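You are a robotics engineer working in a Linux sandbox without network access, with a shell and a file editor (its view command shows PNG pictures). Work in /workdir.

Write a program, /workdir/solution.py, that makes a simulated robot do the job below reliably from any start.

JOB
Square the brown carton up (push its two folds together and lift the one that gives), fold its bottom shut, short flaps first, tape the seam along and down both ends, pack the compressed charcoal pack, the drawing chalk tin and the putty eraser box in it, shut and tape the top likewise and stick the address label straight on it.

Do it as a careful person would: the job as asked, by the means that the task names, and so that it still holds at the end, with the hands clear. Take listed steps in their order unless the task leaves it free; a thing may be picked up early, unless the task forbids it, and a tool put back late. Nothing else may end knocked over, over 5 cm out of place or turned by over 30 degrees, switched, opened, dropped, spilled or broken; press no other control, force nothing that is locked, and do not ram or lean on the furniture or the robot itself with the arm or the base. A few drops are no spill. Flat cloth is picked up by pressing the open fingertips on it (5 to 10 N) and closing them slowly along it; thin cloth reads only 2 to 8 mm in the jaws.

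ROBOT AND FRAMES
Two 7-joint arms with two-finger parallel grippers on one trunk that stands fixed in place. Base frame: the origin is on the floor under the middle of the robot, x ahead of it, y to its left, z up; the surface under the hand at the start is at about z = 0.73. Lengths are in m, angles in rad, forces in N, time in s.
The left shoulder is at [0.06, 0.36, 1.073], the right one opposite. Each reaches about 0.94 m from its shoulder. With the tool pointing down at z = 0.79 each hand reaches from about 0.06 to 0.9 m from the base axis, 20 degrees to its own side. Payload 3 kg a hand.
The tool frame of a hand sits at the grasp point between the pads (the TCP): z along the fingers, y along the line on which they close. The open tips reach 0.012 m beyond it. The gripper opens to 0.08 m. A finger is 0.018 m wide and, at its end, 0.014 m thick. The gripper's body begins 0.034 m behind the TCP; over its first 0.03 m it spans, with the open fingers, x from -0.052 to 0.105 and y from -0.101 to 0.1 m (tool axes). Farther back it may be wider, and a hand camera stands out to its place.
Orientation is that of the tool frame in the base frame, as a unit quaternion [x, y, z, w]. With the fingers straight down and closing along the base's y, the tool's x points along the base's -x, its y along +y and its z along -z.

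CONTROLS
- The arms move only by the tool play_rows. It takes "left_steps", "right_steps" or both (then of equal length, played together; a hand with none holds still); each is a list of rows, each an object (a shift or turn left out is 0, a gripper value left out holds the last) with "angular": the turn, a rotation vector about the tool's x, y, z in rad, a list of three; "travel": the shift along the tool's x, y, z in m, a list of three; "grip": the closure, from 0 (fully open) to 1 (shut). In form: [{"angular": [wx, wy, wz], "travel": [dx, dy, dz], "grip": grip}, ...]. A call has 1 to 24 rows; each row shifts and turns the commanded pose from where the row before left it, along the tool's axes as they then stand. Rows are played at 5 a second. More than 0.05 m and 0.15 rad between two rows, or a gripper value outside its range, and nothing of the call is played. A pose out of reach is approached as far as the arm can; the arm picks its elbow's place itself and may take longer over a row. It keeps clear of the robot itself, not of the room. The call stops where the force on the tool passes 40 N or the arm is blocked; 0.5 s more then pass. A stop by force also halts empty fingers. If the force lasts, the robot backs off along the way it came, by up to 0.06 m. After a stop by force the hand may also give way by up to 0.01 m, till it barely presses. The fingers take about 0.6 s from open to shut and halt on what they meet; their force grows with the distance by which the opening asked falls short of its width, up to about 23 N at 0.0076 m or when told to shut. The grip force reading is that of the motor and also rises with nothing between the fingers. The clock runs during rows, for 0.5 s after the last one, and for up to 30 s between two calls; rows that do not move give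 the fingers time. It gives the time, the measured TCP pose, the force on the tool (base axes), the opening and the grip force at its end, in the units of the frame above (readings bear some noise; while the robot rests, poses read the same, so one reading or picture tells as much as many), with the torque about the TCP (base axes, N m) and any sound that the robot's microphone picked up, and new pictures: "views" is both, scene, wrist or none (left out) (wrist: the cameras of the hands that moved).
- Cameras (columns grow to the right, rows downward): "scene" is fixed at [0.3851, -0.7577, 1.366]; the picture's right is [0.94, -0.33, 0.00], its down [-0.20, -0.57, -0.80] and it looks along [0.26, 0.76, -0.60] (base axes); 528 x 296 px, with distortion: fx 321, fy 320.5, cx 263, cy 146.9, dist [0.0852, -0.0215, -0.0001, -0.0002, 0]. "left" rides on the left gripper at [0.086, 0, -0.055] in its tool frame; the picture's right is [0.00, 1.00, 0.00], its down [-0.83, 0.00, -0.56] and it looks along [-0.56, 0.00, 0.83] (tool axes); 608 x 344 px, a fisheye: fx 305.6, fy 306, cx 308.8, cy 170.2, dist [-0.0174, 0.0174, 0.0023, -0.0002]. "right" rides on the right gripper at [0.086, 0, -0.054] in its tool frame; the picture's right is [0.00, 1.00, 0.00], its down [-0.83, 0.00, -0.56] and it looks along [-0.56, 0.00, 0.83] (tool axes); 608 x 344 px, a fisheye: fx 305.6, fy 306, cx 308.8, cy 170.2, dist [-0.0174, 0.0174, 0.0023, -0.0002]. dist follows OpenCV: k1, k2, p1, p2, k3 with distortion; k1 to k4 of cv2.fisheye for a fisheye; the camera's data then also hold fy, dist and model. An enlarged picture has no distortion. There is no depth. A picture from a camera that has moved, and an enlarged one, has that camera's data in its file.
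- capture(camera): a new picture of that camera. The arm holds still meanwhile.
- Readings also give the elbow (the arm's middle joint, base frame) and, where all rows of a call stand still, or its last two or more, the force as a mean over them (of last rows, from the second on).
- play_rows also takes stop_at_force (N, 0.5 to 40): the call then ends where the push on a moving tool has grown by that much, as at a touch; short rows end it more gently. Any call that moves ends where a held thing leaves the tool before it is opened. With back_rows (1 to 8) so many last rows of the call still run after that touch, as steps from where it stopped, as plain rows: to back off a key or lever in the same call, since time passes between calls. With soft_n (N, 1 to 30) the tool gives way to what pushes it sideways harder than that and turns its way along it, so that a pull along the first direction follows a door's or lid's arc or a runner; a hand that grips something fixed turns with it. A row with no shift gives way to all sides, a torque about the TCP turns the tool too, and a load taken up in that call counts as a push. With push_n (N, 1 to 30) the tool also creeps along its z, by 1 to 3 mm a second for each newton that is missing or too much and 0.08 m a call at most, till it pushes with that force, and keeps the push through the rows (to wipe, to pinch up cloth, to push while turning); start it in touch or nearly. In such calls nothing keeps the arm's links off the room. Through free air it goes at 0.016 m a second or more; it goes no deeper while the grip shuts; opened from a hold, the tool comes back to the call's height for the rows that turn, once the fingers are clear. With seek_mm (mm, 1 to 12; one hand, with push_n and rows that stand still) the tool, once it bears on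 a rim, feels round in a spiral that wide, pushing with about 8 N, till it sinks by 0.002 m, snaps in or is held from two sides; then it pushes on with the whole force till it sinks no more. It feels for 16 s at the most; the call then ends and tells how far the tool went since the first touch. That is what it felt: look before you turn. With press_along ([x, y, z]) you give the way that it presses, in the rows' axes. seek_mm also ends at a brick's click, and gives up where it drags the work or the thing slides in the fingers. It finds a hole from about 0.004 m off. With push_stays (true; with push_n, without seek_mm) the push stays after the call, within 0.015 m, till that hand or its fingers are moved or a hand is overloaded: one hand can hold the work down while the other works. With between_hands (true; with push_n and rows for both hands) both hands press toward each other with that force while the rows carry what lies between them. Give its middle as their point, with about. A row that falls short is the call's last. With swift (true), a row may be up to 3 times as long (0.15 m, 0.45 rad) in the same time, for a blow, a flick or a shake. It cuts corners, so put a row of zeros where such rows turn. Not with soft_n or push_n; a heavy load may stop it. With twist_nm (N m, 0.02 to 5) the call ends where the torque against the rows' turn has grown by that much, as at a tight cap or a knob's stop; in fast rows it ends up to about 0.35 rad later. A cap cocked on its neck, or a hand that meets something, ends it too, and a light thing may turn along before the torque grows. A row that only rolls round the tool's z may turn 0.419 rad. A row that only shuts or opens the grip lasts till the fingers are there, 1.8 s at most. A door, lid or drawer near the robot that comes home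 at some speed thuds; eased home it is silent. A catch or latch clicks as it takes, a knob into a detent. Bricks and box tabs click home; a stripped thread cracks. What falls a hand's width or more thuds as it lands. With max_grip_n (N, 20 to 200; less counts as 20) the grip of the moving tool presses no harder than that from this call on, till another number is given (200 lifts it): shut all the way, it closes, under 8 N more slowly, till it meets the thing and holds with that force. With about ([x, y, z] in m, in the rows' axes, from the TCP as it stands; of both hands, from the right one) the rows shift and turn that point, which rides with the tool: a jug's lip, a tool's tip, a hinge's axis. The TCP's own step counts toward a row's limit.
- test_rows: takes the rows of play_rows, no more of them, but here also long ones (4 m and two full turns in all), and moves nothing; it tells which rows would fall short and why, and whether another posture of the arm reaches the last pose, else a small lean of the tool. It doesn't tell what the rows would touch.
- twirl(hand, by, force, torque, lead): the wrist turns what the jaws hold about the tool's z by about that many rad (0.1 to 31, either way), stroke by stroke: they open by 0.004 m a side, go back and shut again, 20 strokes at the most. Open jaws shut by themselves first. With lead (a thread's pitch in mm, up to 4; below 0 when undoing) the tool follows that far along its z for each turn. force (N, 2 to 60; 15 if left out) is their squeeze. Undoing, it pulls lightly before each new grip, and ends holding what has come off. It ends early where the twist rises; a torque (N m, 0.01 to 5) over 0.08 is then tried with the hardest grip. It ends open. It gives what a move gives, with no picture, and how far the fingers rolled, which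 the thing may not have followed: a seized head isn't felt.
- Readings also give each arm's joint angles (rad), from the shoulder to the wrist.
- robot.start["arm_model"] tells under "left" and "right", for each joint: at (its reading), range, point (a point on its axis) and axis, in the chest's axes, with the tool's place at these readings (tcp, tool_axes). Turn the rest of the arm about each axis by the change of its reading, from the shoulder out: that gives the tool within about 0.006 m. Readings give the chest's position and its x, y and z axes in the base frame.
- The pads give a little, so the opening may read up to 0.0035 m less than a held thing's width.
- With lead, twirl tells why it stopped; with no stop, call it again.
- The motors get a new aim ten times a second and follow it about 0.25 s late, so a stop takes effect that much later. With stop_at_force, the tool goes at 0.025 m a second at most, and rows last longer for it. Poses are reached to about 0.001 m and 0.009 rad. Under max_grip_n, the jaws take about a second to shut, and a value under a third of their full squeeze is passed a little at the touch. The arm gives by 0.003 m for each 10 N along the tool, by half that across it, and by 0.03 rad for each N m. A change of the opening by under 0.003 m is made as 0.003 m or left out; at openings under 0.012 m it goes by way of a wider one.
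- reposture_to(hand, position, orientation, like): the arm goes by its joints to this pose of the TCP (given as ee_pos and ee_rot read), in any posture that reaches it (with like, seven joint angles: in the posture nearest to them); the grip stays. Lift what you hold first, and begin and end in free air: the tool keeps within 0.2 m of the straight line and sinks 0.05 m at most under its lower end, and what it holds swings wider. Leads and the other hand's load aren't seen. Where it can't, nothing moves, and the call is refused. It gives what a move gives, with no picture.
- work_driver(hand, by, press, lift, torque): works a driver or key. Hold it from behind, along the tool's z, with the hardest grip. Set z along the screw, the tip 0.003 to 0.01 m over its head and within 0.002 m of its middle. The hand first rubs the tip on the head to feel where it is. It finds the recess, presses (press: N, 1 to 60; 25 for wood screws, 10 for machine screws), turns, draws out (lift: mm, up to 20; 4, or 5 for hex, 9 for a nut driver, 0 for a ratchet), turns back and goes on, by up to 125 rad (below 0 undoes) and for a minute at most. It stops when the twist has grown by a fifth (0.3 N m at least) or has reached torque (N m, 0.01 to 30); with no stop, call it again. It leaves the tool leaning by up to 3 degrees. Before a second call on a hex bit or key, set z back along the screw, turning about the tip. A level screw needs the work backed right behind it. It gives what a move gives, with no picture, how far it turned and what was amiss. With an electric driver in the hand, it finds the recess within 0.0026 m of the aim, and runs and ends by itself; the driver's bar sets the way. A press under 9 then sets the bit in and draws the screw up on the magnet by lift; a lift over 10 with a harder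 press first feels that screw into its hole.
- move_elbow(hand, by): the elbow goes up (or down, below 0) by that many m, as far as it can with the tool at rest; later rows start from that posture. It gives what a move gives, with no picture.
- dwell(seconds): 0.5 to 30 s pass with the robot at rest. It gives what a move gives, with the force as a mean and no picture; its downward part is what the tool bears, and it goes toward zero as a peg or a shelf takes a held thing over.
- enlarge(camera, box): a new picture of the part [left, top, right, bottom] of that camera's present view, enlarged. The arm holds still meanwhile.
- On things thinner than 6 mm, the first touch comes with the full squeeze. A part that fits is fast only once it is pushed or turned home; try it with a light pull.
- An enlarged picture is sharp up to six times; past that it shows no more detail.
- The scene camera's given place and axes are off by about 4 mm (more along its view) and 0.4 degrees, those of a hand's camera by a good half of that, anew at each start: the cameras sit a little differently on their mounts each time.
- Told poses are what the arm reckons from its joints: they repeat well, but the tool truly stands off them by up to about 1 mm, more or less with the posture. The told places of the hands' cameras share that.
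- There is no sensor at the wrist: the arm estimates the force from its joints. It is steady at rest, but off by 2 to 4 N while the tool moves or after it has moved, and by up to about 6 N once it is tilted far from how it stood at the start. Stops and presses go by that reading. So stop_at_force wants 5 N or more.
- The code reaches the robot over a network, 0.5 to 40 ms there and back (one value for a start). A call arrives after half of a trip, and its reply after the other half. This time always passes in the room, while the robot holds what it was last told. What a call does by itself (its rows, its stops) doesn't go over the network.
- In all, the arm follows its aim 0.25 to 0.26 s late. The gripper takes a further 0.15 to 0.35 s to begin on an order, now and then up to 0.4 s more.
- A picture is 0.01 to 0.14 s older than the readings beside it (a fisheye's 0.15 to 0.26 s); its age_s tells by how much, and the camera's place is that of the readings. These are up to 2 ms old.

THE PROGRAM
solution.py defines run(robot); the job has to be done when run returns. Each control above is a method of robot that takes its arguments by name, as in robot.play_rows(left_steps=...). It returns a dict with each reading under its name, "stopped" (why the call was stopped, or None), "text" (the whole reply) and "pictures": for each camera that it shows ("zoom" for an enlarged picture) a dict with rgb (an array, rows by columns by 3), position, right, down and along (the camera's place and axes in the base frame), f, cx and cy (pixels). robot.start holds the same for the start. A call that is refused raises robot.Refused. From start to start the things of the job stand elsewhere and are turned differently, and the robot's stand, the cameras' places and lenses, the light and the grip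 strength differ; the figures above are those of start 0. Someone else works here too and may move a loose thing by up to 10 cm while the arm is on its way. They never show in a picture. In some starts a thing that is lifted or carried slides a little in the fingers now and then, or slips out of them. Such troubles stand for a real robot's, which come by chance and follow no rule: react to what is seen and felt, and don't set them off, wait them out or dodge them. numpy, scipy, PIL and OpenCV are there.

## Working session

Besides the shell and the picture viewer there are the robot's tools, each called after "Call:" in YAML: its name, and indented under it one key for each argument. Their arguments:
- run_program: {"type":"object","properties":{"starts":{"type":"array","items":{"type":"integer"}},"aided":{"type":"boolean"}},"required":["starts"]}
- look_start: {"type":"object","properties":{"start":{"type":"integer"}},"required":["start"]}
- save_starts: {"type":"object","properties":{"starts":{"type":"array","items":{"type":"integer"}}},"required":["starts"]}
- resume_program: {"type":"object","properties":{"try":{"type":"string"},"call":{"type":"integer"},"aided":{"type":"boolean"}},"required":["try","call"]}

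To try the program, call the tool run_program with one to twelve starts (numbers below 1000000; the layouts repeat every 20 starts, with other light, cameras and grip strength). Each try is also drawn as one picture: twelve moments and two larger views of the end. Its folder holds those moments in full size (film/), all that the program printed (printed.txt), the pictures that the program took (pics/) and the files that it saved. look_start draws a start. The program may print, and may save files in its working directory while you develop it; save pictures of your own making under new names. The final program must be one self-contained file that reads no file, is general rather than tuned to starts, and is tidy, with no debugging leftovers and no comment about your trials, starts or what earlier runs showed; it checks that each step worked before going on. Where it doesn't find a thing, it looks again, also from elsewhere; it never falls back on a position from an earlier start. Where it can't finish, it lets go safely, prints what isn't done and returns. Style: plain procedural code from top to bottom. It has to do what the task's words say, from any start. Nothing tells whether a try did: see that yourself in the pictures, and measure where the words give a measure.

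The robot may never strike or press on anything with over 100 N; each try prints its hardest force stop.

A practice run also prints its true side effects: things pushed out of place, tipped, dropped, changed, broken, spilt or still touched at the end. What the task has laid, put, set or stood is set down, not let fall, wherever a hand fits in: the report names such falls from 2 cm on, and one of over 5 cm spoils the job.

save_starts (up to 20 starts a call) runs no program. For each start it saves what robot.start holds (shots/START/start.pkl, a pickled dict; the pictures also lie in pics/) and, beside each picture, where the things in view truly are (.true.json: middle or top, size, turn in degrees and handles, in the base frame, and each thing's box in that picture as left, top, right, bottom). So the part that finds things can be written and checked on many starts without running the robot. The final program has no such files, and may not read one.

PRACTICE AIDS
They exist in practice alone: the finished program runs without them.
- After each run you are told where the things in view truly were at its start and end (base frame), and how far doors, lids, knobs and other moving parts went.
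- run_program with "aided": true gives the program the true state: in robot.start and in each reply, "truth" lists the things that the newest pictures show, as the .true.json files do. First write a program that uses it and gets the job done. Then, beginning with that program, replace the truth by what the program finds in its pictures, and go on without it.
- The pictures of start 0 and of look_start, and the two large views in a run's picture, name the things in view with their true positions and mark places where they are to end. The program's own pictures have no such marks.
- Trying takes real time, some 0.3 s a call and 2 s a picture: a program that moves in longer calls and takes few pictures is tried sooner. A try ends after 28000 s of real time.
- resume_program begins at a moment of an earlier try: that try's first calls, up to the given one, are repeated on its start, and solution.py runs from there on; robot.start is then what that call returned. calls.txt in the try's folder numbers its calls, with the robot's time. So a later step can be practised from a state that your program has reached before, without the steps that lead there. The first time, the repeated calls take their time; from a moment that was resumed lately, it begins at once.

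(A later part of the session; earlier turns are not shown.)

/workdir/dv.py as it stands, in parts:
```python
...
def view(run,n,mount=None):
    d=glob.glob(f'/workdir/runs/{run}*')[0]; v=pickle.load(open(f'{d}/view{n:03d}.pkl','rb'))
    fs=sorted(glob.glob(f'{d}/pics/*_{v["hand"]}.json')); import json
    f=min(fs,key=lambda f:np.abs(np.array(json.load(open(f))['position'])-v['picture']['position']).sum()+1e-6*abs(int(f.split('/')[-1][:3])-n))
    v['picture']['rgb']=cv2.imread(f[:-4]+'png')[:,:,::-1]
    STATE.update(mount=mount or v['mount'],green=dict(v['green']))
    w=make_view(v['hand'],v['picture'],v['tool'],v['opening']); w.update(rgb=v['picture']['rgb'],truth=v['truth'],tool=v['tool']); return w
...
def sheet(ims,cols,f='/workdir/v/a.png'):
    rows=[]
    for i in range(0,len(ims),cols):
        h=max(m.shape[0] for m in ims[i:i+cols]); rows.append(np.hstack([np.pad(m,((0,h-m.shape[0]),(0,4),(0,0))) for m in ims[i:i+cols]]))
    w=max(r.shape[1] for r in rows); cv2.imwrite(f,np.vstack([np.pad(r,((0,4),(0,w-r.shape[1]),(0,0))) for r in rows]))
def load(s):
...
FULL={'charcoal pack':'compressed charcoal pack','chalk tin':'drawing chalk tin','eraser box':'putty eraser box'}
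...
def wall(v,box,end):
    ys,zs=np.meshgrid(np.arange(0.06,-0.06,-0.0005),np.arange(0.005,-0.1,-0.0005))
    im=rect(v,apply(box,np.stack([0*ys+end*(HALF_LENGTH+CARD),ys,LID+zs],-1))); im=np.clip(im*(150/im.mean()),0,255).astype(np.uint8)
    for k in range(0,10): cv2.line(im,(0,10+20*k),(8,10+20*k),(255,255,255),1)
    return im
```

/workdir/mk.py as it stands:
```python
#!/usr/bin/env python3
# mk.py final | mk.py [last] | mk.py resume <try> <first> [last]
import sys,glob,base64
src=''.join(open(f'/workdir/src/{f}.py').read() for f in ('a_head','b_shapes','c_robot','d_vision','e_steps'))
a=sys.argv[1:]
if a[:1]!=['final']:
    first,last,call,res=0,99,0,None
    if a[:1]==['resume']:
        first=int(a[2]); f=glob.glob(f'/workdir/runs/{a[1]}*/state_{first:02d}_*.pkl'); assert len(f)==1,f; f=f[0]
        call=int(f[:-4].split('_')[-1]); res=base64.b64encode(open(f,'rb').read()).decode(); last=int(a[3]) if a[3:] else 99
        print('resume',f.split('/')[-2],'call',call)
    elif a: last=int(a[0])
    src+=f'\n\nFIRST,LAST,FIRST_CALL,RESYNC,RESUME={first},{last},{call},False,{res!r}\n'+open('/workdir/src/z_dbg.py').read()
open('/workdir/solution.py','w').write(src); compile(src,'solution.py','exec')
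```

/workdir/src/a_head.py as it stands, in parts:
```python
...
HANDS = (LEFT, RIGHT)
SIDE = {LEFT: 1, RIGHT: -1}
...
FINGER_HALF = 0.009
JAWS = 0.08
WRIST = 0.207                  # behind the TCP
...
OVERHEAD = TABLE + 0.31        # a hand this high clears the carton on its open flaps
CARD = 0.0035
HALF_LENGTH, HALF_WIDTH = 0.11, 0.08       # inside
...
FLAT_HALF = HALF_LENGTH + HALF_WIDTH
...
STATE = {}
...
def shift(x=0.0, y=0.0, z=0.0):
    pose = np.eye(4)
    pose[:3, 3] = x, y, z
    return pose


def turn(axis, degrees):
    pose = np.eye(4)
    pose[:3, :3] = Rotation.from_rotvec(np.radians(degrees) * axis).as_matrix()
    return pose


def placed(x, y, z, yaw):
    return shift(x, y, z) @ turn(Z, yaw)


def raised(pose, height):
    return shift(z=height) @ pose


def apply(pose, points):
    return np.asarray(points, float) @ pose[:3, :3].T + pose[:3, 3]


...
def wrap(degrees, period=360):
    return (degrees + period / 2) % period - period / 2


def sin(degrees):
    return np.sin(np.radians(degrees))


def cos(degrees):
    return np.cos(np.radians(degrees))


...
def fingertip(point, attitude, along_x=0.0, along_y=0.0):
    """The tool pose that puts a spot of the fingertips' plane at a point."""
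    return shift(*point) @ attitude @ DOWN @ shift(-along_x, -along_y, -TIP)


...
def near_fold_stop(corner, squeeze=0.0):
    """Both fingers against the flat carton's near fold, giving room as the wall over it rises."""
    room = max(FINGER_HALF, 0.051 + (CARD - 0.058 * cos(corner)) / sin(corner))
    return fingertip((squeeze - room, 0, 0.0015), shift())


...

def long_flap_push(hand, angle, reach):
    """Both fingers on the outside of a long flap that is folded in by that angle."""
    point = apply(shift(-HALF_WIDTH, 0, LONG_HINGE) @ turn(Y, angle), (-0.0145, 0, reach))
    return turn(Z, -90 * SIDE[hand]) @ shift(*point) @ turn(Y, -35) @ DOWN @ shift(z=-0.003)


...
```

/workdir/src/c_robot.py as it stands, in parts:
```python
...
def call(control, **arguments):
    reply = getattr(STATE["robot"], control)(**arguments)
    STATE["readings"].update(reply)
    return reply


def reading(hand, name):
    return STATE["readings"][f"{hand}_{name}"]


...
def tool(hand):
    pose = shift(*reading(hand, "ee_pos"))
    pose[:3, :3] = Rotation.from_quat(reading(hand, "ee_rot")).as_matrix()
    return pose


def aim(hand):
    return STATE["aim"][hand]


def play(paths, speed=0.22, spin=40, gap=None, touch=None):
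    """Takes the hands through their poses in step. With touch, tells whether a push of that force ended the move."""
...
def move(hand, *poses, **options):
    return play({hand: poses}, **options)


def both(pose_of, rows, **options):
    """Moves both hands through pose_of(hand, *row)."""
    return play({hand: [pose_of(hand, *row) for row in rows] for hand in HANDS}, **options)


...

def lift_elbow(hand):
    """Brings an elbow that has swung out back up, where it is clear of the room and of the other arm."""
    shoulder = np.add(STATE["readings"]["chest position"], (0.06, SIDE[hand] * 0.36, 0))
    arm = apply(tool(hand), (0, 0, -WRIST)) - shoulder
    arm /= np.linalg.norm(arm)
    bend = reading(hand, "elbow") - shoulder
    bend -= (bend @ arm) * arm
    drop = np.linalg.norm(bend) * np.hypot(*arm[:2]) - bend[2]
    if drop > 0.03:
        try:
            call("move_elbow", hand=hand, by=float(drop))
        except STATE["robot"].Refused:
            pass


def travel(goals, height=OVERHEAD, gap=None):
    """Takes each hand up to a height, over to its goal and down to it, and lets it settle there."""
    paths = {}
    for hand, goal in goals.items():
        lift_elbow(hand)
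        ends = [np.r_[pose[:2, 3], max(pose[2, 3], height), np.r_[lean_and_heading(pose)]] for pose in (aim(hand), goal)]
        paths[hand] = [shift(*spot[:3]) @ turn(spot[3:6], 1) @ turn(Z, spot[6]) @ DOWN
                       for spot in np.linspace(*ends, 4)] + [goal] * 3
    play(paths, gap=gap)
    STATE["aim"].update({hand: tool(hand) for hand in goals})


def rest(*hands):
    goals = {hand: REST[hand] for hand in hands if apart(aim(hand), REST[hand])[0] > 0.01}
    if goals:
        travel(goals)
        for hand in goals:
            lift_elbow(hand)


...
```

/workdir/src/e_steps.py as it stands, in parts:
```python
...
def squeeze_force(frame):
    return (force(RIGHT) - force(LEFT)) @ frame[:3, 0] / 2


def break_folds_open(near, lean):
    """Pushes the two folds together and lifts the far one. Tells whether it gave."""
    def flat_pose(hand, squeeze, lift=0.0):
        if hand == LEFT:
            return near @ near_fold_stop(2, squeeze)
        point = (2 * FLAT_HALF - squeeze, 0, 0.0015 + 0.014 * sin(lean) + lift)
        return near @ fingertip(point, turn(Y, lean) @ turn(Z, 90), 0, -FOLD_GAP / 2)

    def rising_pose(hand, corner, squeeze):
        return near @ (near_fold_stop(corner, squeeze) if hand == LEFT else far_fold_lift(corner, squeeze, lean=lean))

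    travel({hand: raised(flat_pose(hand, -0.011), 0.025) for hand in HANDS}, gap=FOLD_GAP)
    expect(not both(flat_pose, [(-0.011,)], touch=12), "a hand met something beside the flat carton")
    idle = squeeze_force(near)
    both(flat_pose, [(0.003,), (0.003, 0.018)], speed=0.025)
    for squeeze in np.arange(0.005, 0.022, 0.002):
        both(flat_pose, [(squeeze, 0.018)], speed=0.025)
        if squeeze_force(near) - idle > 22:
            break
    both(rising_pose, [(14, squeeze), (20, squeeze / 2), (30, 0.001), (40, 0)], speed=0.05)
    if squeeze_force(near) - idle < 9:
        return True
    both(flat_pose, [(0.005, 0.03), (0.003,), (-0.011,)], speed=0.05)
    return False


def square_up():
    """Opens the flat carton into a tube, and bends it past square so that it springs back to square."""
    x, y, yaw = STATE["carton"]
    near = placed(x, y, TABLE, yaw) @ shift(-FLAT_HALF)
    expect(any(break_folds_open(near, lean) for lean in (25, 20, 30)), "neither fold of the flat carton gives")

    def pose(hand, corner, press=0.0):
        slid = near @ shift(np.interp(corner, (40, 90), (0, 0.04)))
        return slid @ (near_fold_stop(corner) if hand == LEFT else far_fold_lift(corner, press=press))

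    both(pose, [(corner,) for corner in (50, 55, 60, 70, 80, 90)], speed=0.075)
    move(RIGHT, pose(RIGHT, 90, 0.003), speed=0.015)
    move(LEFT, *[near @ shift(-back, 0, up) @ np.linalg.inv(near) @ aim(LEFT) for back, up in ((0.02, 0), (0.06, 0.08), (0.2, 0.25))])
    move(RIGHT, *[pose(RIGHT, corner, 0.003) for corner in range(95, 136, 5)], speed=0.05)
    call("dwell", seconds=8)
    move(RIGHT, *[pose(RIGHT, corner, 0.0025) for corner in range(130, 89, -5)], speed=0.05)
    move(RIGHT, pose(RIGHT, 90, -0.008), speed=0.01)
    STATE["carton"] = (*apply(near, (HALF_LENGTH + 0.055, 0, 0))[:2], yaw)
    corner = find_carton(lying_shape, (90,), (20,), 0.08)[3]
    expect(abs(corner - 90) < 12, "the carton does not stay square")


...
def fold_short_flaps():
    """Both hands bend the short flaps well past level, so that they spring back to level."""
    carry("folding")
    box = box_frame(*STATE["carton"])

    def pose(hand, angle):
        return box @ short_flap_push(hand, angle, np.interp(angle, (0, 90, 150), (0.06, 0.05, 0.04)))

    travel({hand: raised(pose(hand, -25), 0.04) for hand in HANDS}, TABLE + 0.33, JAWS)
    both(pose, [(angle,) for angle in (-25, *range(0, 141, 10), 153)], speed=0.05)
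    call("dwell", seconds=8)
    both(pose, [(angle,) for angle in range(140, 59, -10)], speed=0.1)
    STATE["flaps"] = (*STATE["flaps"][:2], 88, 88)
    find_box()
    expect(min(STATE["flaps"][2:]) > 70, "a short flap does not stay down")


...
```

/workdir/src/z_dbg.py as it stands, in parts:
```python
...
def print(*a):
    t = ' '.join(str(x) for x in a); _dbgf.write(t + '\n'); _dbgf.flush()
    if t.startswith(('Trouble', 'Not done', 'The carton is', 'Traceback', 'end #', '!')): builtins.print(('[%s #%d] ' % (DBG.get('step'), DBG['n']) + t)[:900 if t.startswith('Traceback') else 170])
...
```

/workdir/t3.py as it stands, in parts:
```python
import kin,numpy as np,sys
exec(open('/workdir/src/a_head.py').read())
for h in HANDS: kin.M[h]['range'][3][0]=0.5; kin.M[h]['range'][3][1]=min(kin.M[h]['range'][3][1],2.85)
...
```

```bash
cd /workdir && grep -l "left the tool" runs/*/printed.txt runs/*/log.txt 2>/dev/null; for r in 057 060 062; do echo == $r; ls runs/${r}*/ | head -3 >/dev/null; grep -n -B7 -A1 "left the tool" runs/${r}*/log.txt | sed 's/E\[[^]]*\]//g; s/<[a-z<][^|]*//; s/| [a-z]*=.*|/|/' | cut -c1-200; done; cat runs/071_start11/printed.txt | cut -c1-200 | head -3
```

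```text
runs/060_start6/printed.txt
runs/062_start6/printed.txt
runs/071_start11/printed.txt
runs/060_start6/log.txt
runs/062_start6/log.txt
runs/071_start11/log.txt
== 057
== 060
2-100 t207 play experiment:1182<_run:1203 | L[0.5635, -0.2178, 0.9211] F[0.6, -0.7, 8.3] o0.0634 | 
3-101 t211 play travel:347| R[0.5732, -0.8013, 0.9266] F[-0.6, 0.0, 1.4] o0.0561 | 
4-102 t0 capt pictures:544|  | taken
5-103 t212 play take_gun:667| R[0.5778, -0.8026, 0.8119] F[-0.2, 0.0, -0.3] o0.0561 | 
6-104 t215 play take_gun:668| R[0.5784, -0.8022, 0.7573] F[-1.8, -0.1, 0.5] o0.0561 | 
7-105 t216 play set_jaws:328| R[0.5782, -0.8021, 0.7576] F[-0.5, -1.9, 0.8] o0.0218 | 
8-106 t218 play take_gun:671| R[0.5781, -0.8027, 0.8569] F[-0.4, 0.8, -3.8] o0.0218 | 
9:107 t220 play travel:347| R[0.5777, -0.803, 1.0505] F[1.4, -1.0, 0.6] o0.0000 | heard: thud stopped in row 5 (right hand): the held thing left the tool; the commanded pose is now the measured one
== 062
2-100 t207 play experiment:1182<_run:1205 | L[0.5639, -0.2177, 0.9215] F[-1.4, 1.0, 8.4] o0.0633 | 
3-101 t211 play travel:347| R[0.5738, -0.803, 0.9284] F[0.0, 0.2, 0.7] o0.0561 | 
4-102 t0 capt pictures:544|  | taken
5-103 t212 play take_gun:667| R[0.5774, -0.8018, 0.8136] F[-1.6, -0.9, -0.1] o0.0561 | 
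6-104 t215 play take_gun:668| R[0.5778, -0.8023, 0.7584] F[-1.8, -0.6, 0.2] o0.0561 | 
7-105 t217 play set_jaws:328| R[0.5779, -0.8021, 0.7577] F[-1.6, -1.3, 0.4] o0.0218 | 
8-106 t218 play take_gun:671| R[0.5778, -0.8017, 0.7772] F[0.0, 0.5, -5.0] o0.0218 | 
9:107 t221 play experiment:1187<_run:1205 | R[0.6352, -0.4803, 0.9262] F[-0.3, 1.8, 2.0] o0.0000 | stopped in row 14 (right hand): the held thing left the tool; the commanded pose is now the measured 
[7 #109] Trouble: stopped in row 4 (right hand): the held thing left the tool; the commanded pose is now the measured one
[7 #122] Trouble: a pose is out of reach
[7 #123] Trouble while letting go: a pose is out of reach
```

View /workdir/runs/071_start11/film.png

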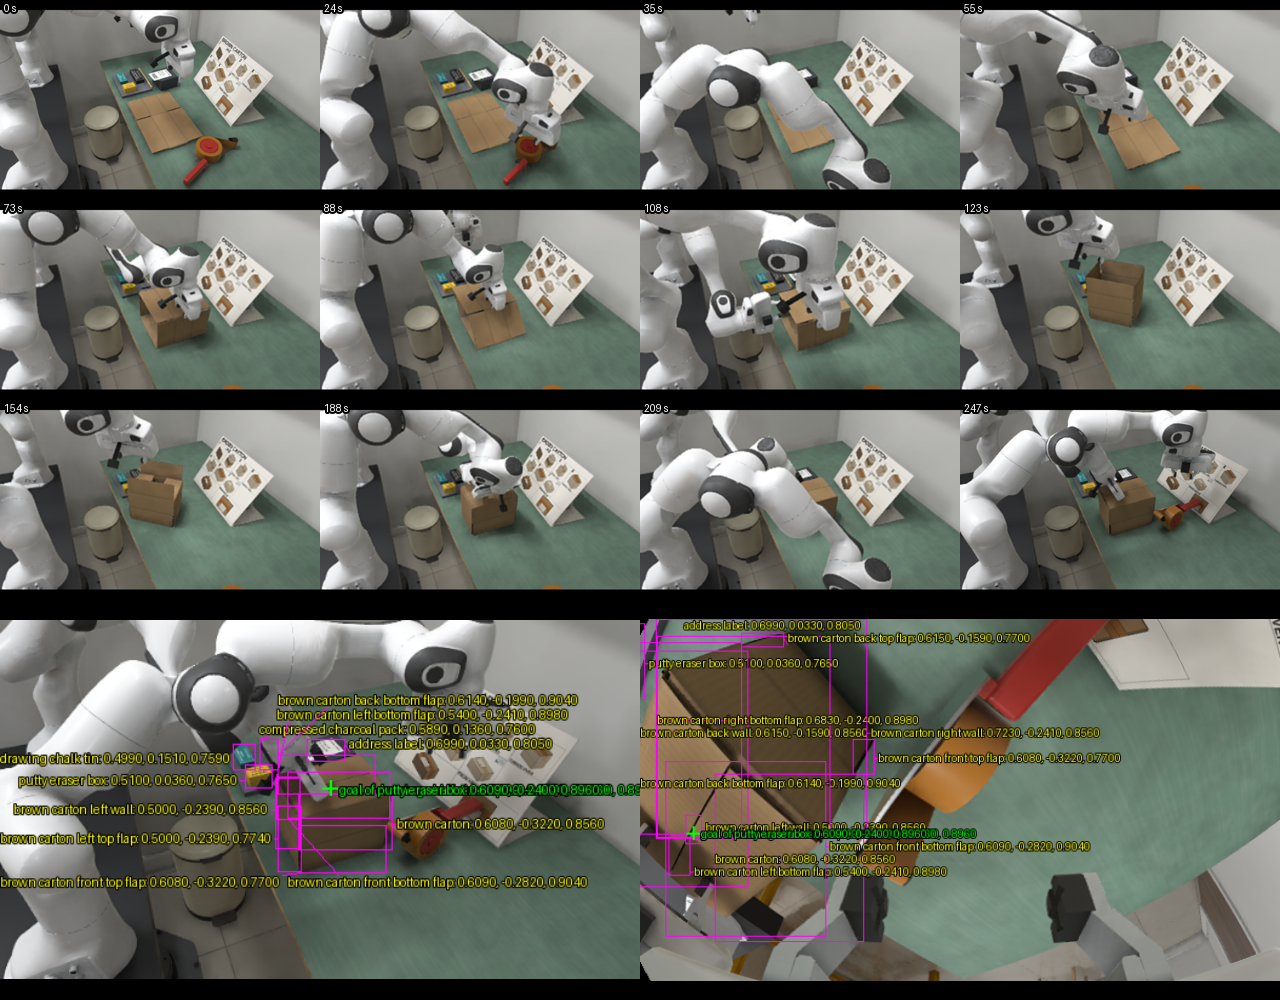

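```bash
cd /workdir && python3 - <<'E'
exec(open('dv.py').read())
ims=[]
for n in (182,188,190):
    v=view('071_start9',n); ims.append(np.ascontiguousarray(v['rgb'][:,:,::-1])[:, 100:500])
    for k,t in v['truth'].items():
        if k in FULL.values() or k=='order board': print(n,k,t['centre'],t['yaw'],t['size'])
sheet(ims,3)
E
```

```text
182 compressed charcoal pack [0.596, 0.223, 0.76] -84.0 [0.13, 0.05, 0.024]
182 drawing chalk tin [0.505, 0.229, 0.759] -84.0 [0.095, 0.046, 0.022]
182 putty eraser box [0.527, 0.115, 0.765] 6.0 [0.066, 0.044, 0.034]
182 order board [0.554, 0.188, 0.746] -84.0 [0.22, 0.18, 0.032]
188 compressed charcoal pack [0.567, 0.216, 0.76] -88.0 [0.13, 0.05, 0.024]
188 drawing chalk tin [0.505, 0.229, 0.759] -84.0 [0.095, 0.046, 0.022]
188 putty eraser box [0.527, 0.115, 0.765] 6.0 [0.066, 0.044, 0.034]
188 order board [0.554, 0.188, 0.746] -84.0 [0.22, 0.18, 0.032]
190 compressed charcoal pack [0.567, 0.216, 0.76] -88.0 [0.13, 0.05, 0.024]
190 drawing chalk tin [0.505, 0.229, 0.759] -84.0 [0.095, 0.046, 0.022]
190 putty eraser box [0.527, 0.115, 0.765] 6.0 [0.066, 0.044, 0.034]
190 order board [0.554, 0.188, 0.746] -84.0 [0.22, 0.18, 0.032]
```

View /workdir/v/a.png

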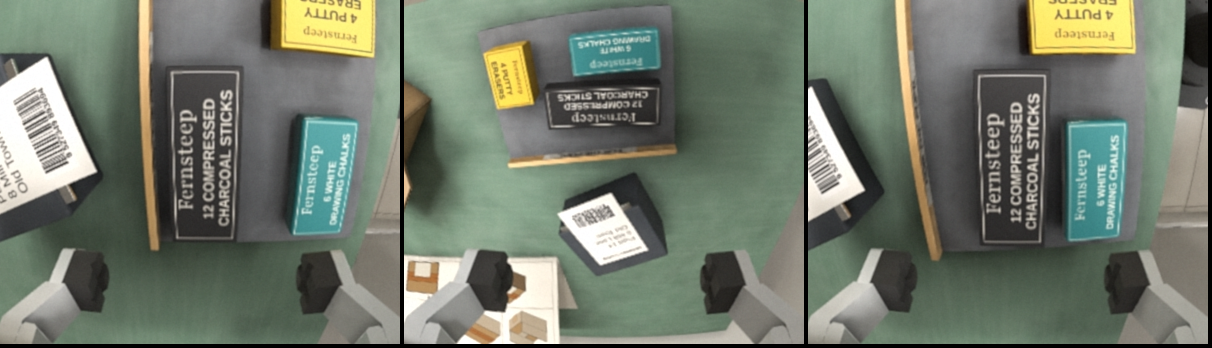

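```bash
cd /workdir
python3 - <<'E'
import re
def sub(f,a,b,n=1):
    s=open(f).read(); assert s.count(a)>=1,(f,a); assert n!=1 or s.count(a)==1,(f,a,s.count(a)); open(f,'w').write(s.replace(a,b))
A,C,Ee='src/a_head.py','src/c_robot.py','src/e_steps.py'
s=open(C).read()
i=s.index('def lift_elbow'); j=s.index('def travel')
s=s[:i]+'''def straighten(hand):
    """Brings an elbow that has swung aside back up, where it is clear of the room and of the other arm."""
    shoulder = np.add(STATE["readings"]["chest position"], (0.06, SIDE[hand] * 0.36, 0))
    sideways = np.cross(Z, apply(tool(hand), (0, 0, -WRIST)) - shoulder)
    joints = reading(hand, "joint angles")
    if abs((reading(hand, "elbow") - shoulder) @ sideways) < 0.06 * np.linalg.norm(sideways) and abs(joints[2]) < 1:
        return
    move(hand, raised(aim(hand), max(0, OVERHEAD - aim(hand)[2, 3])))
    try:
        call("reposture_to", hand=hand, position=reading(hand, "ee_pos"), orientation=reading(hand, "ee_rot"),
             like=[joints[0] + joints[2], 0, 0, joints[3], 0, *joints[5:]])
    except STATE["robot"].Refused:
        return
    STATE["aim"][hand] = tool(hand)


'''+s[j:]
s=s.replace("        lift_elbow(hand)\n        ends","        if height >= OVERHEAD and not STATE[\"held\"][hand]:\n            straighten(hand)\n        ends")
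s=s.replace("        for hand in goals:\n            lift_elbow(hand)\n","")
open(C,'w').write(s)

sub(A,'''    room = max(FINGER_HALF, 0.051 + (CARD - 0.058 * cos(corner)) / sin(corner))
    return fingertip((squeeze - room, 0, 0.0015), shift())''','''    room = max(0, 0.042 + (CARD - 0.058 * cos(corner)) / sin(corner))
    lean = np.interp(corner, (20, 40), (7, 0))
    return fingertip((squeeze - room, 0, 0.0012 + 2 * FINGER_HALF * sin(lean)), turn(Y, -lean), -FINGER_HALF)''')
sub(A,'''def long_flap_push(''','''def short_flap_pinch(hand):
    """Jaws astride an end of the carton, to squeeze its short flap toward the inside of the wall."""
    end = -SIDE[hand]
    return fingertip((end * (HALF_LENGTH + CARD), 0, 0), turn(Y, end * 25) @ turn(Z, 90), 0, -end * 0.0135)


def long_flap_push(''')
sub(Ee,'''    both(pose, [(angle,) for angle in (-25, *range(0, 141, 10), 153)], speed=0.05)
    call("dwell", seconds=8)
    both(pose, [(angle,) for angle in range(140, 59, -10)], speed=0.1)
''','''    both(pose, [(angle,) for angle in (-25, *range(0, 111, 10))], speed=0.05)
    for gap in (JAWS, 0.066, 0.052, 0.04, 0.032, 0.026):
        play({hand: [box @ short_flap_pinch(hand)] for hand in HANDS}, speed=0.05, gap=gap)
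    call("dwell", seconds=8)
    for gap in (0.04, 0.06, JAWS):
        play({hand: [aim(hand)] for hand in HANDS}, gap=gap)
    both(pose, [(angle,) for angle in range(110, 59, -10)], speed=0.1)
''')
sub(Ee,'''        point = (2 * FLAT_HALF - squeeze, 0, 0.0015 + 0.014 * sin(lean) + lift)''','''        point = (2 * FLAT_HALF - squeeze, 0, CARD + 2 * HALF_WIDTH * sin(2) + lift)''')
sub(Ee,'''    both(rising_pose, [(14, squeeze), (20, squeeze / 2), (30, 0.001), (40, 0)], speed=0.05)
    if squeeze_force(near) - idle < 9:
        return True
''','''    both(rising_pose, [(14, squeeze), (20, squeeze / 2), (26, 0.001)], speed=0.05)
    if squeeze_force(near) - idle < 10:
        return True
''')
sub(Ee,"(50, 55, 60, 70, 80, 90)","(33, 40, 50, 55, 60, 70, 80, 90)")
E
python3 mk.py 5
```

```text
(no output)
```

Call:
run_program:
  starts: [7,6,2]
  aided: true

```text
start 7: the program ran to its end; ended at 177 s after 99 calls; force stops 0; side effects: parcel left bottom is still touched; parcel right bottom is still touched; picture: runs/074_start7/film.png
truly, at the start (base frame, m): brown carton middle [0.543, -0.155, 0.732], turned -90.0 degrees; compressed charcoal pack middle [0.552, 0.13, 0.76], turned -90.0 degrees; brown carton inside top [0.503, -0.155, 0.813], turned -90.0 degrees; drawing chalk tin middle [0.462, 0.145, 0.759], turned -90.0 degrees; putty eraser box middle [0.472, 0.03, 0.765], turned 0.0 degrees; address label middle [0.66, 0.09, 0.805], turned -90.0 degrees; order board middle [0.507, 0.1, 0.746], turned -90.0 degrees; brown carton back wall middle [0.543, -0.315, 0.741], turned to 178.0 degrees (shut 90.0, open 0.0); brown carton back top flap middle [0.629, -0.315, 0.741], turned to 0.0 degrees (shut 90.0, open 0.0); brown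 carton right wall middle [0.543, -0.345, 0.735], turned to 2.0 degrees (shut 90.0, open 0.0); brown carton right top flap middle [0.626, -0.345, 0.735], turned to -0.0 degrees (shut 90.0, open 0.0); label feeder middle [0.686, 0.09, 0.767], turned -90.0 degrees; brown carton back bottom flap middle [0.457, -0.315, 0.741], turned to 0.0 degrees (shut 90.0, open 0.0); brown carton right bottom flap middle [0.461, -0.345, 0.735], turned to -0.0 degrees (shut 90.0, open 0.0); brown carton front top flap middle [0.629, -0.155, 0.732], turned to 0.0 degrees (shut 90.0, open 0.0); brown carton left wall middle [0.543, -0.125, 0.738], turned to 2.0 degrees (shut 90.0, open 0.0)
truly, at the end (base frame, m): brown carton middle [0.542, -0.225, 0.856], turned -39.0 degrees; compressed charcoal pack middle [0.552, 0.13, 0.76], turned -90.0 degrees; brown carton inside top [0.594, -0.162, 0.896], turned -39.0 degrees; drawing chalk tin middle [0.462, 0.145, 0.759], turned -90.0 degrees; putty eraser box middle [0.472, 0.03, 0.765], turned 0.0 degrees; address label middle [0.66, 0.09, 0.805], turned -90.0 degrees; brown carton right wall middle [0.68, -0.232, 0.856], turned to 90.2 degrees (shut 90.0, open 0.0); brown carton right bottom flap middle [0.653, -0.21, 0.878], turned to 119.6 degrees (shut 90.0, open 0.0); brown carton left wall middle [0.507, -0.091, 0.856], turned to 90.2 degrees (shut 90.0, open 0.0); brown carton left bottom flap middle [0.535, -0.114, 0.88], turned to 116.3 degrees (shut 90.0, open 0.0); brown carton right top flap middle [0.68, -0.232, 0.774], turned to -0.0 degrees (shut 90.0, open 0.0); brown carton left top flap middle [0.507, -0.091, 0.774], turned to -0.0 degrees (shut 90.0, open 0.0); brown carton back wall middle [0.645, -0.098, 0.856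], turned to 89.8 degrees (shut 90.0, open 0.0); brown carton back bottom flap middle [0.645, -0.098, 0.943], turned to 0.0 degrees (shut 90.0, open 0.0); brown carton front bottom flap middle [0.542, -0.225, 0.943], turned to 0.1 degrees (shut 90.0, open 0.0); brown carton back top flap middle [0.644, -0.098, 0.77], turned to 0.7 degrees (shut 90.0, open 0.0)
truly, parts that move: brown carton back wall turns from 90 (shut) to 0 (open) degrees: 178 at the start, 45 to 178 on the way, 89.8 at the end; brown carton back top flap turns from 90 (shut) to 0 (open) degrees: 0 at the start, 0 to 0.7 on the way, 0.7 at the end; brown carton right wall turns from 90 (shut) to 0 (open) degrees: 2 at the start, 2 to 135 on the way, 90.2 at the end; brown carton right top flap turns from 90 (shut) to 0 (open) degrees: -0 at the start, -0 to -0 on the way, -0 at the end; brown carton back bottom flap turns from 90 (shut) to 0 (open) degrees: 0 at the start, -2.3 to 0.3 on the way, 0 at the end; brown carton right bottom flap turns from 90 (shut) to 0 (open) degrees: -0 at the start, -0 to 146.8 on the way, 119.6 at the end; brown carton front top flap turns from 90 (shut) to 0 (open) degrees: 0 at the start, 0 to 0.7 on the way, 0.7 at the end; brown carton left wall turns from 90 (shut) to 0 (open) degrees: 2 at the start, 2 to 135 on the way, 90.2 at the end
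[5 #85] Trouble: stopped in row 1 (right hand): the held thing left the tool; the commanded pose is now the measured one
[5 #98] Trouble: stopped in row 1 (left hand): the held thing left the tool; the commanded pose is now the measured one
[5 #99] Trouble while letting go: stopped in row 2 (right hand): the held thing left the tool; the commanded pose is now the measured one
[5 #99] Not done: fold the bottom's short flaps; fold the bottom's long flaps; tape the bottom; turn the carton over; open the top; pack the charcoal pack; pack the chalk
[5 #99] end #99 t177 cpu 6

start 6: the program ran to its end; ended at 172 s after 92 calls; force stops 0; side effects: none; picture: runs/074_start6/film.png
truly, at the start (base frame, m): brown carton middle [0.562, -0.218, 0.732], turned -10.0 degrees; compressed charcoal pack middle [0.501, 0.088, 0.76], turned 84.0 degrees; brown carton inside top [0.555, -0.257, 0.813], turned -10.0 degrees; drawing chalk tin middle [0.589, 0.064, 0.759], turned 84.0 degrees; putty eraser box middle [0.59, 0.179, 0.765], turned 174.0 degrees; address label middle [0.724, 0.109, 0.805], turned -96.0 degrees; order board middle [0.548, 0.113, 0.746], turned 84.0 degrees; brown carton left bottom flap middle [0.518, -0.294, 0.738], turned to 0.0 degrees (shut 90.0, open 0.0); brown carton left wall middle [0.532, -0.213, 0.738], turned to 2.0 degrees (shut 90.0, open 0.0); brown carton front bottom flap middle [0.547, -0.303, 0.732], turned to 0.0 degrees (shut 90.0, open 0.0); label feeder middle [0.75, 0.106, 0.767], turned -96.0 degrees; brown carton left top flap middle [0.546, -0.132, 0.738], turned to 0.0 degrees (shut 90.0, open 0.0); brown carton front top flap middle [0.576, -0.133, 0.732], turned to 0.0 degrees (shut 90.0,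 open 0.0); brown carton back bottom flap middle [0.705, -0.33, 0.741], turned to 0.0 degrees (shut 90.0, open 0.0); brown carton back wall middle [0.719, -0.245, 0.741], turned to 178.0 degrees (shut 90.0, open 0.0)
truly, at the end (base frame, m): brown carton middle [0.536, -0.22, 0.856], turned -40.0 degrees; compressed charcoal pack middle [0.501, 0.088, 0.76], turned 84.0 degrees; brown carton inside top [0.588, -0.157, 0.896], turned -40.0 degrees; drawing chalk tin middle [0.589, 0.064, 0.759], turned 84.0 degrees; putty eraser box middle [0.59, 0.179, 0.765], turned 174.0 degrees; address label middle [0.724, 0.109, 0.805], turned -96.0 degrees; brown carton front bottom flap middle [0.536, -0.22, 0.943], turned to 0.1 degrees (shut 90.0, open 0.0); brown carton left bottom flap middle [0.533, -0.112, 0.9], turned to 88.2 degrees (shut 90.0, open 0.0); brown carton back bottom flap middle [0.64, -0.094, 0.943], turned to -0.0 degrees (shut 90.0, open 0.0); brown carton left wall middle [0.502, -0.086, 0.856], turned to 90.1 degrees (shut 90.0, open 0.0); brown carton right bottom flap middle [0.642, -0.203, 0.9], turned to 87.5 degrees (shut 90.0, open 0.0); brown carton back wall middle [0.64, -0.094, 0.856], turned to 89.9 degrees (shut 90.0, open 0.0); brown carton right wall middle [0.674, -0.228, 0.856], turned to 90.1 degrees (shut 90.0, open 0.0); brown carton left top flap middle [0.502, -0.086, 0.774], turned to 0.0 degrees (shut 90.0, open 0.0); brown carton front top flap middle [0.536, -0.22, 0.77], turned to 0.4 degrees (shut 90.0, open 0.0)
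truly, parts that move: brown carton left bottom flap turns from 90 (shut) to 0 (open) degrees: 0 at the start, 0 to 145.6 on the way, 88.2 at the end; brown carton left wall turns from 90 (shut) to 0 (open) degrees: 2 at the start, 2 to 135 on the way, 90.1 at the end; brown carton front bottom flap turns from 90 (shut) to 0 (open) degrees: 0 at the start, 0 to 0.1 on the way, 0.1 at the end; brown carton left top flap turns from 90 (shut) to 0 (open) degrees: 0 at the start, 0 to 0 on the way, 0 at the end; brown carton front top flap turns from 90 (shut) to 0 (open) degrees: 0 at the start, 0 to 0.4 on the way, 0.4 at the end; brown carton back bottom flap turns from 90 (shut) to 0 (open) degrees: 0 at the start, -2.3 to 0.1 on the way, -0 at the end; brown carton back wall turns from 90 (shut) to 0 (open) degrees: 178 at the start, 45 to 178 on the way, 89.9 at the end; brown carton back top flap turns from 90 (shut) to 0 (open) degrees: 0 at the start, 0 to 0.7 on the way, 0.4 at the end
[6 #92] end #92 t172 cpu 7

start 2: the program ran to its end; ended at 190 s after 104 calls; force stops 0; side effects: none; picture: runs/074_start2/film.png
truly, at the start (base frame, m): brown carton middle [0.698, -0.082, 0.732], turned -92.0 degrees; compressed charcoal pack middle [0.607, 0.13, 0.76], turned 88.0 degrees; brown carton inside top [0.658, -0.081, 0.813], turned -92.0 degrees; drawing chalk tin middle [0.696, 0.112, 0.759], turned 88.0 degrees; putty eraser box middle [0.69, 0.227, 0.765], turned 178.0 degrees; address label middle [0.818, 0.123, 0.805], turned -85.0 degrees; brown carton back bottom flap middle [0.607, -0.24, 0.741], turned to 0.0 degrees (shut 90.0, open 0.0); brown carton right bottom flap middle [0.61, -0.27, 0.735], turned to -0.0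 degrees (shut 90.0, open 0.0); brown carton front bottom flap middle [0.611, -0.08, 0.732], turned to 0.0 degrees (shut 90.0, open 0.0); brown carton left bottom flap middle [0.616, -0.05, 0.738], turned to 0.0 degrees (shut 90.0, open 0.0); order board middle [0.653, 0.158, 0.746], turned 88.0 degrees; brown carton back wall middle [0.693, -0.242, 0.741], turned to 178.0 degrees (shut 90.0, open 0.0); brown carton right wall middle [0.693, -0.272, 0.735], turned to 2.0 degrees (shut 90.0, open 0.0); brown carton left wall middle [0.699, -0.052, 0.738], turned to 2.0 degrees (shut 90.0, open 0.0); brown carton back top flap middle [0.78, -0.244, 0.741], turned to 0.0 degrees (shut 90.0, open 0.0); brown carton right top flap middle [0.775, -0.274, 0.735], turned to -0.0 degrees (shut 90.0, open 0.0)
truly, at the end (base frame, m): brown carton middle [0.567, -0.221, 0.856], turned -39.0 degrees; compressed charcoal pack middle [0.607, 0.13, 0.76], turned 88.0 degrees; brown carton inside top [0.619, -0.157, 0.896], turned -39.0 degrees; drawing chalk tin middle [0.696, 0.112, 0.759], turned 88.0 degrees; putty eraser box middle [0.69, 0.227, 0.765], turned 178.0 degrees; address label middle [0.818, 0.123, 0.805], turned -85.0 degrees; brown carton front bottom flap middle [0.567, -0.22, 0.943], turned to 0.2 degrees (shut 90.0, open 0.0); brown carton left bottom flap middle [0.564, -0.113, 0.9], turned to 87.7 degrees (shut 90.0, open 0.0); brown carton back bottom flap middle [0.672, -0.095, 0.943], turned to -0.4 degrees (shut 90.0, open 0.0); brown carton left wall middle [0.533, -0.087, 0.856], turned to 89.5 degrees (shut 90.0, open 0.0); brown carton right bottom flap middle [0.675, -0.203, 0.899], turned to 88.3 degrees (shut 90.0, open 0.0); brown carton back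 wall middle [0.672, -0.095, 0.856], turned to 90.5 degrees (shut 90.0, open 0.0); brown carton right wall middle [0.706, -0.229, 0.856], turned to 89.5 degrees (shut 90.0, open 0.0); brown carton left top flap middle [0.533, -0.087, 0.774], turned to -0.0 degrees (shut 90.0, open 0.0); brown carton front top flap middle [0.567, -0.22, 0.77], turned to 0.6 degrees (shut 90.0, open 0.0)
truly, parts that move: brown carton back bottom flap turns from 90 (shut) to 0 (open) degrees: 0 at the start, -2.3 to 0.4 on the way, -0.4 at the end; brown carton right bottom flap turns from 90 (shut) to 0 (open) degrees: -0 at the start, -0 to 146.6 on the way, 88.3 at the end; brown carton front bottom flap turns from 90 (shut) to 0 (open) degrees: 0 at the start, 0 to 0.3 on the way, 0.2 at the end; brown carton left bottom flap turns from 90 (shut) to 0 (open) degrees: 0 at the start, 0 to 145.9 on the way, 87.7 at the end; brown carton back wall turns from 90 (shut) to 0 (open) degrees: 178 at the start, 45 to 178 on the way, 90.5 at the end; brown carton right wall turns from 90 (shut) to 0 (open) degrees: 2 at the start, 2 to 135 on the way, 89.5 at the end; brown carton left wall turns from 90 (shut) to 0 (open) degrees: 2 at the start, 2 to 135 on the way, 89.5 at the end; brown carton back top flap turns from 90 (shut) to 0 (open) degrees: 0 at the start, 0 to 0.8 on the way, 0.6 at the end
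[5 #81] Trouble: stopped in row 1 (right hand): the held thing left the tool; the commanded pose is now the measured one
[6 #104] end #104 t190 cpu 6
```

```bash
cd /workdir && cat > lg <<'E'
#!/bin/sh
# lg <try> <from> <to> [pattern]: compact log
awk -v a=$2 -v b=$3 '$1>=a && $1<=b' /workdir/runs/$1*/log.txt | grep -v ' capt ' | grep -E "${4:-.}" | sed 's/E\[[^]]*\]//g; s/<[a-z<][^|]*//; s/; the commanded pose.*//; s/, /,/g; s/  */ /g; s/ play / /; s/stops so far: [0-9]*//' | cut -c1-250
E
chmod +x lg; ./lg 074_start7 32 43; ./lg 074_start7 76 87; ./lg 074_start2 76 82;  ./lg 074_start6 44 56 break; grep -h repo runs/074*/log.txt | cut -c1-200
```

```text
32 t54 straighten:366| R[0.6195,-0.315,1.0392] F[0.1,-0.2,-0.2] o0.0798 | lw=2 c[0.618,-0.232,0.732] y-90 t0 | 
33 t56 repo straighten:368| R[0.6193,-0.3149,1.0386] F[-1.0,-1.0,0.4] o0.0798 | lw=2 c[0.618,-0.232,0.732] y-90 t0 | 
34 t59 travel:384| L[0.4691,-0.1638,1.028] F[0.7,0.1,1.3] o0.0801 R[0.469,-0.4665,1.0283] F[1.3,-0.7,0.4] o0.0798 | lw=2 c[0.618,-0.232,0.732] y-90 t0 | 
37 t64 travel:384| L[0.6201,-0.1005,0.7685] F[0.3,-0.1,0.1] o0.0501 R[0.619,-0.4963,0.7853] F[0.5,-1.8,0.2] o0.0498 | lw=2 c[0.618,-0.232,0.732] y-90 t0 | 
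38 t65 break_folds_open:765| L[0.6198,-0.1015,0.7449] F[1.3,1.5,0.1] o0.0501 R[0.6191,-0.4956,0.7612] F[0.8,-2.0,0.4] o0.0498 | lw=2 c[0.618,-0.232,0.732] y-90 t0 | 
39 t67 break_folds_open:767| L[0.6205,-0.1133,0.7438] F[0.7,4.8,0.3] o0.0501 R[0.6193,-0.4842,0.7786] F[-0.2,-4.0,0.3] o0.0507 | lw=2 c[0.619,-0.233,0.737] y-90 t3 | 
40 t68 break_folds_open:769| L[0.6208,-0.1138,0.7438] F[0.2,8.8,1.8] o0.0501 R[0.619,-0.4837,0.7799] F[-0.2,-7.6,0.3] o0.0513 | lw=3 c[0.619,-0.233,0.737] y-90 t3 | 
41 t69 break_folds_open:769| L[0.6213,-0.1142,0.7437] F[-0.7,11.7,3.1] o0.0501 R[0.6191,-0.4832,0.7799] F[-0.5,-10.6,0.9] o0.0516 | lw=9 c[0.619,-0.234,0.732] y-90 t0 | 
42 t69 break_folds_open:769| L[0.6221,-0.1149,0.7437] F[-0.3,15.2,3.3] o0.0501 R[0.6193,-0.4831,0.7811] F[-0.5,-13.8,1.3] o0.0519 | lw=9 c[0.62,-0.235,0.732] y-90 t0 | 
43 t70 break_folds_open:769| L[0.6221,-0.1151,0.7438] F[0.0,17.8,2.3] o0.0501 R[0.619,-0.4828,0.7813] F[-0.4,-17.0,2.0] o0.0525 | lw=9 c[0.62,-0.235,0.732] y-90 t0 | 
76 t136 travel:384| L[0.4391,-0.0054,1.1682] F[0.3,1.6,0.8] o0.0402 R[0.4382,-0.3071,1.1683] F[1.1,-1.0,-0.2] o0.0501 | lw=87 c[0.531,-0.216,0.856] y-40 t90 | 
79 t141 travel:384| L[0.4426,-0.034,0.9725] F[-1.5,0.8,0.1] o0.0801 R[0.7354,-0.2786,0.9712] F[0.8,-0.4,1.2] o0.0801 | lw=87 c[0.531,-0.216,0.856] y-40 t90 | 
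80 t146 fold_short_flaps:878| L[0.5091,-0.0879,0.8821] F[-1.0,-0.2,5.9] o0.0801 R[0.6712,-0.2245,0.8805] F[0.6,-0.5,6.1] o0.0801 | lbf=106 lw=90 rbf=104 c[0.54,-0.223,0.856] y-41 t90 | 
81 t146 fold_short_flaps:880| L[0.5089,-0.0882,0.8761] F[-1.0,0.4,5.4] o0.0801 R[0.6705,-0.2241,0.8755] F[0.9,-0.6,6.5] o0.0801 | lbf=113 lw=90 rbf=109 c[0.54,-0.223,0.856] y-41 t90 | 
82 t148 fold_short_flaps:880| L[0.5091,-0.0889,0.8765] F[0.2,-1.2,4.5] o0.0666 R[0.6695,-0.2237,0.8745] F[-1.5,1.8,5.5] o0.0666 | lbf=118 lw=90 rbf=116 c[0.539,-0.223,0.856] y-40 t90 | 
83 t149 fold_short_flaps:880| L[0.5096,-0.0888,0.8758] F[2.0,-1.5,3.9] o0.0522 R[0.6693,-0.2233,0.874] F[-1.9,1.8,4.5] o0.0522 | lbf=127 lw=90 rbf=124 c[0.538,-0.222,0.856] y-40 t90 | 
84 t150 fold_short_flaps:880| L[0.5094,-0.0885,0.8755] F[3.3,-2.1,2.3] o0.0411 R[0.6701,-0.2228,0.874] F[-2.8,1.4,4.1] o0.0411 | lbf=134 lw=90 rbf=130 c[0.538,-0.221,0.856] y-40 t90 | 
85 t152 fold_short_flaps:880| L[0.5108,-0.0892,0.8765] F[1.6,-0.2,1.1] o0.0327 R[0.6705,-0.2243,0.8738] F[-1.0,0.6,1.5] o0.0312 | lbf=136 lw=90 rbf=140 c[0.537,-0.22,0.856] y-41 t90 | stopped in row 1 (right hand): the held thing left the tool
86 t152 let_go:1135| L[0.5005,-0.0805,0.9038] F[3.0,-1.3,2.4] o0.0327 R[0.6798,-0.2327,0.9023] F[-1.3,1.0,3.8] o0.0309 | lbf=92 lw=90 rbf=98 c[0.54,-0.223,0.856] y-40 t90 | 
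87 t157 travel:384| L[0.4796,0.1603,1.0992] F[0.4,0.3,-0.8] o0.0321 R[0.4802,-0.5797,1.1001] F[1.1,0.5,0.4] o0.0303 | lbf=76 lw=90 rbf=76 c[0.54,-0.223,0.856] y-40 t90 | 
76 t140 fold_short_flaps:880| L[0.539,-0.0882,0.8763] F[-2.1,0.7,3.5] o0.0801 R[0.701,-0.2237,0.8754] F[0.6,-1.1,7.1] o0.0801 | lbf=112 lw=90 rbf=111 c[0.567,-0.221,0.856] y-41 t90 | 
77 t141 fold_short_flaps:880| L[0.5391,-0.088,0.8762] F[0.2,-1.6,3.1] o0.0668 R[0.7002,-0.2225,0.8745] F[-2.3,0.7,5.5] o0.0668 | lbf=117 lw=90 rbf=117 c[0.566,-0.219,0.856] y-40 t90 | 
78 t142 fold_short_flaps:880| L[0.5393,-0.0884,0.8761] F[0.5,-2.0,3.0] o0.0525 R[0.7003,-0.2217,0.8736] F[-3.8,1.3,4.3] o0.0525 | lbf=125 lw=90 rbf=125 c[0.567,-0.22,0.856] y-40 t90 | 
79 t143 fold_short_flaps:880| L[0.5394,-0.0882,0.8753] F[1.6,-2.2,2.9] o0.0406 R[0.7001,-0.2216,0.8735] F[-5.1,2.1,3.6] o0.0413 | lbf=133 lw=90 rbf=132 c[0.567,-0.22,0.856] y-40 t90 | 
80 t144 fold_short_flaps:880| L[0.5398,-0.0878,0.8755] F[3.2,-1.9,1.2] o0.0333 R[0.7003,-0.2218,0.8728] F[-4.5,1.8,2.3] o0.0315 | lbf=137 lw=90 rbf=140 c[0.566,-0.219,0.856] y-40 t90 | 
81 t145 fold_short_flaps:880| L[0.5381,-0.0874,0.8742] F[0.9,0.7,2.5] o0.0260 R[0.7007,-0.2231,0.8739] F[-3.0,1.1,3.4] o0.0364 | lbf=146 lw=90 rbf=137 c[0.566,-0.22,0.856] y-40 t90 | stopped in row 1 (right hand): the held thing left the tool
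82 t146 let_go:1135| L[0.5291,-0.0796,0.9036] F[5.0,-2.4,2.9] o0.0255 R[0.7098,-0.2306,0.9022] F[-4.4,1.8,3.5] o0.0260 | lbf=103 lw=90 rbf=106 c[0.566,-0.22,0.856] y-40 t90 | 
44 t76 break_folds_open:769| L[0.6176,-0.1159,0.7437] F[-3.5,22.2,3.6] o0.0500 R[0.6357,-0.4823,0.7815] F[1.1,-19.3,1.6] o0.0526 | lw=10 c[0.623,-0.235,0.732] y-87 t0 | 
45 t77 break_folds_open:769| L[0.618,-0.1162,0.7437] F[-4.6,25.1,4.9] o0.0500 R[0.6356,-0.4822,0.7828] F[1.2,-23.1,2.4] o0.0532 | lw=10 c[0.623,-0.235,0.732] y-87 t0 | 
46 t79 break_folds_open:772| L[0.6152,-0.1111,0.7437] F[-0.1,4.5,0.0] o0.0500 R[0.6347,-0.4696,0.8246] F[0.4,-2.6,0.0] o0.0505 | lw=20 c[0.621,-0.231,0.736] y-86 t2 | 
5 t7 repo straighten:368<travel:380 | R[0.3805, -0.5502, 1.1197] F[-0.7, -0.4, 2.2] o0.0801 E[-0.03 -0.31  1.38] |  | 
70 t127 repo straighten:368<travel:380 | L[0.4689, -0.0071, 1.1668] F[-0.1, -1.6, 0.1] o0.0403 E[0.07 0.35 1.4 ] | lw=87 c[0.562, -0.216, 0.856] y-40 t90 | 
88 t156 repo straighten:368<travel:380 | R[0.469, -0.307, 1.1682] F[-0.8, 0.5, 1.9] o0.0252 E[-0.05 -0.36  1.38] | lbf=80 lw=90 rbf=79 c[0.566, -0.219, 0.856] y-40 t90 | 
5 t7 repo straighten:368<travel:380 | R[0.3792, -0.5501, 1.1197] F[-0.2, -1.6, -1.1] o0.0799 E[-0.03 -0.31  1.38] | lw=2 c[0.562, -0.218, 0.732] y-10 t0 | 
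36 t64 repo straighten:368<travel:380 | R[0.4674, -0.4614, 1.0401] F[-1.6, 2.9, 1.6] o0.0799 E[ 0.01 -0.34  1.4 ] | lw=2 c[0.621, -0.23, 0.732] y-87 t0 | 
70 t132 repo straighten:368<travel:380 | L[0.6426, -0.0958, 1.0394] F[-0.9, -0.2, -1.2] o0.0402 E[0.27 0.2  1.27] | lw=87 c[0.531, -0.217, 0.856] y-39 t90 | 
5 t6 repo straighten:368<travel:380 | R[0.3793, -0.5508, 1.1197] F[0.1, -1.6, 0.7] o0.0801 E[-0.03 -0.31  1.38] | lw=2 | 
27 t42 repo straighten:368<travel:380 | R[0.3938, -0.3864, 1.0397] F[0.3, -0.5, 1.4] o0.0558 E[-0.09 -0.3   1.36] | lw=2 c[0.543, -0.155, 0.732] y-90 t0 | 
33 t56 repo straighten:368<travel:380 | R[0.6193, -0.3149, 1.0386] F[-1.0, -1.0, 0.4] o0.0798 E[ 0.16 -0.35  1.38] | lw=2 c[0.618, -0.232, 0.732] y-90 t0 | 
58 t106 repo straighten:368<travel:380 | R[0.4694, -0.4393, 1.1083] F[-0.1, -0.4, 1.1] o0.0501 E[-0.02 -0.33  1.39] | lw=92 c[0.621, -0.279, 0.732] y-90 t0 | 
75 t134 repo straighten:368<travel:380 | L[0.438, -0.0097, 1.1696] F[-0.1, 2.6, 0.4] o0.0402 E[0.05 0.36 1.4 ] | lw=87 c[0.531, -0.216, 0.856] y-40 t90 | 
```

```bash
cd /workdir && python3 - <<'E'
exec(open('dv.py').read())
import json
def T(s):
    T={}
    for f in sorted(glob.glob(f'/workdir/shots/{s}/pics/*.true.json')):
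        t=json.load(open(f)); t=t['things'] if isinstance(t,dict) else t
        T.update({a['name']:a for a in t})
    return T
for s in range(20):
    t={**T(s+20),**T(s)}; out=[]
    if s==0: print(t['label feeder']['size'],t['address label']['size'])
    for n,full in FULL.items():
        if full not in t or 'address label' not in t: out.append('?'); continue
        a=t[full]; F=placed(*a['centre'][:2],0,wrap(a['yaw']-45,180)+45)
        P=apply(F,[(x,y,0) for x in np.linspace(-0.02,0.04,7) for y in np.linspace(-0.1,0.1,41)])
        l=t['address label']; G=placed(*l['centre'][:2],0,l['yaw']); Q=np.abs(apply(np.linalg.inv(G),P)[:,:2])-np.array(l['size'][:2])/2
        out.append('%.0f'%(1000*Q.max(1).min()))
    print(s,out,end='; ')
E
```

```text
[0.12, 0.118, 0.075] [0.076, 0.114, 0.0]
0 ['2', '56', '70']; 1 ['59', '127', '90']; 2 ['48', '-35', '27']; 3 ['-36', '48', '71']; 4 ['-38', '47', '79']; 5 ['48', '-31', '41']; 6 ['63', '-19', '44']; 7 ['-18', '41', '91']; 8 ['9', '71', '93']; 9 ['-26', '43', '96']; 10 ['-29', '49', '106']; 11 ['47', '68', '86']; 12 ['8', '33', '83']; 13 ['-9', '77', '92']; 14 ['69', '84', '117']; 15 ['39', '53', '93']; 16 ['-33', '57', '76']; 17 ['-18', '41', '91']; 18 ['31', '92', '121']; 19 ['-7', '39', '90']; 
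```

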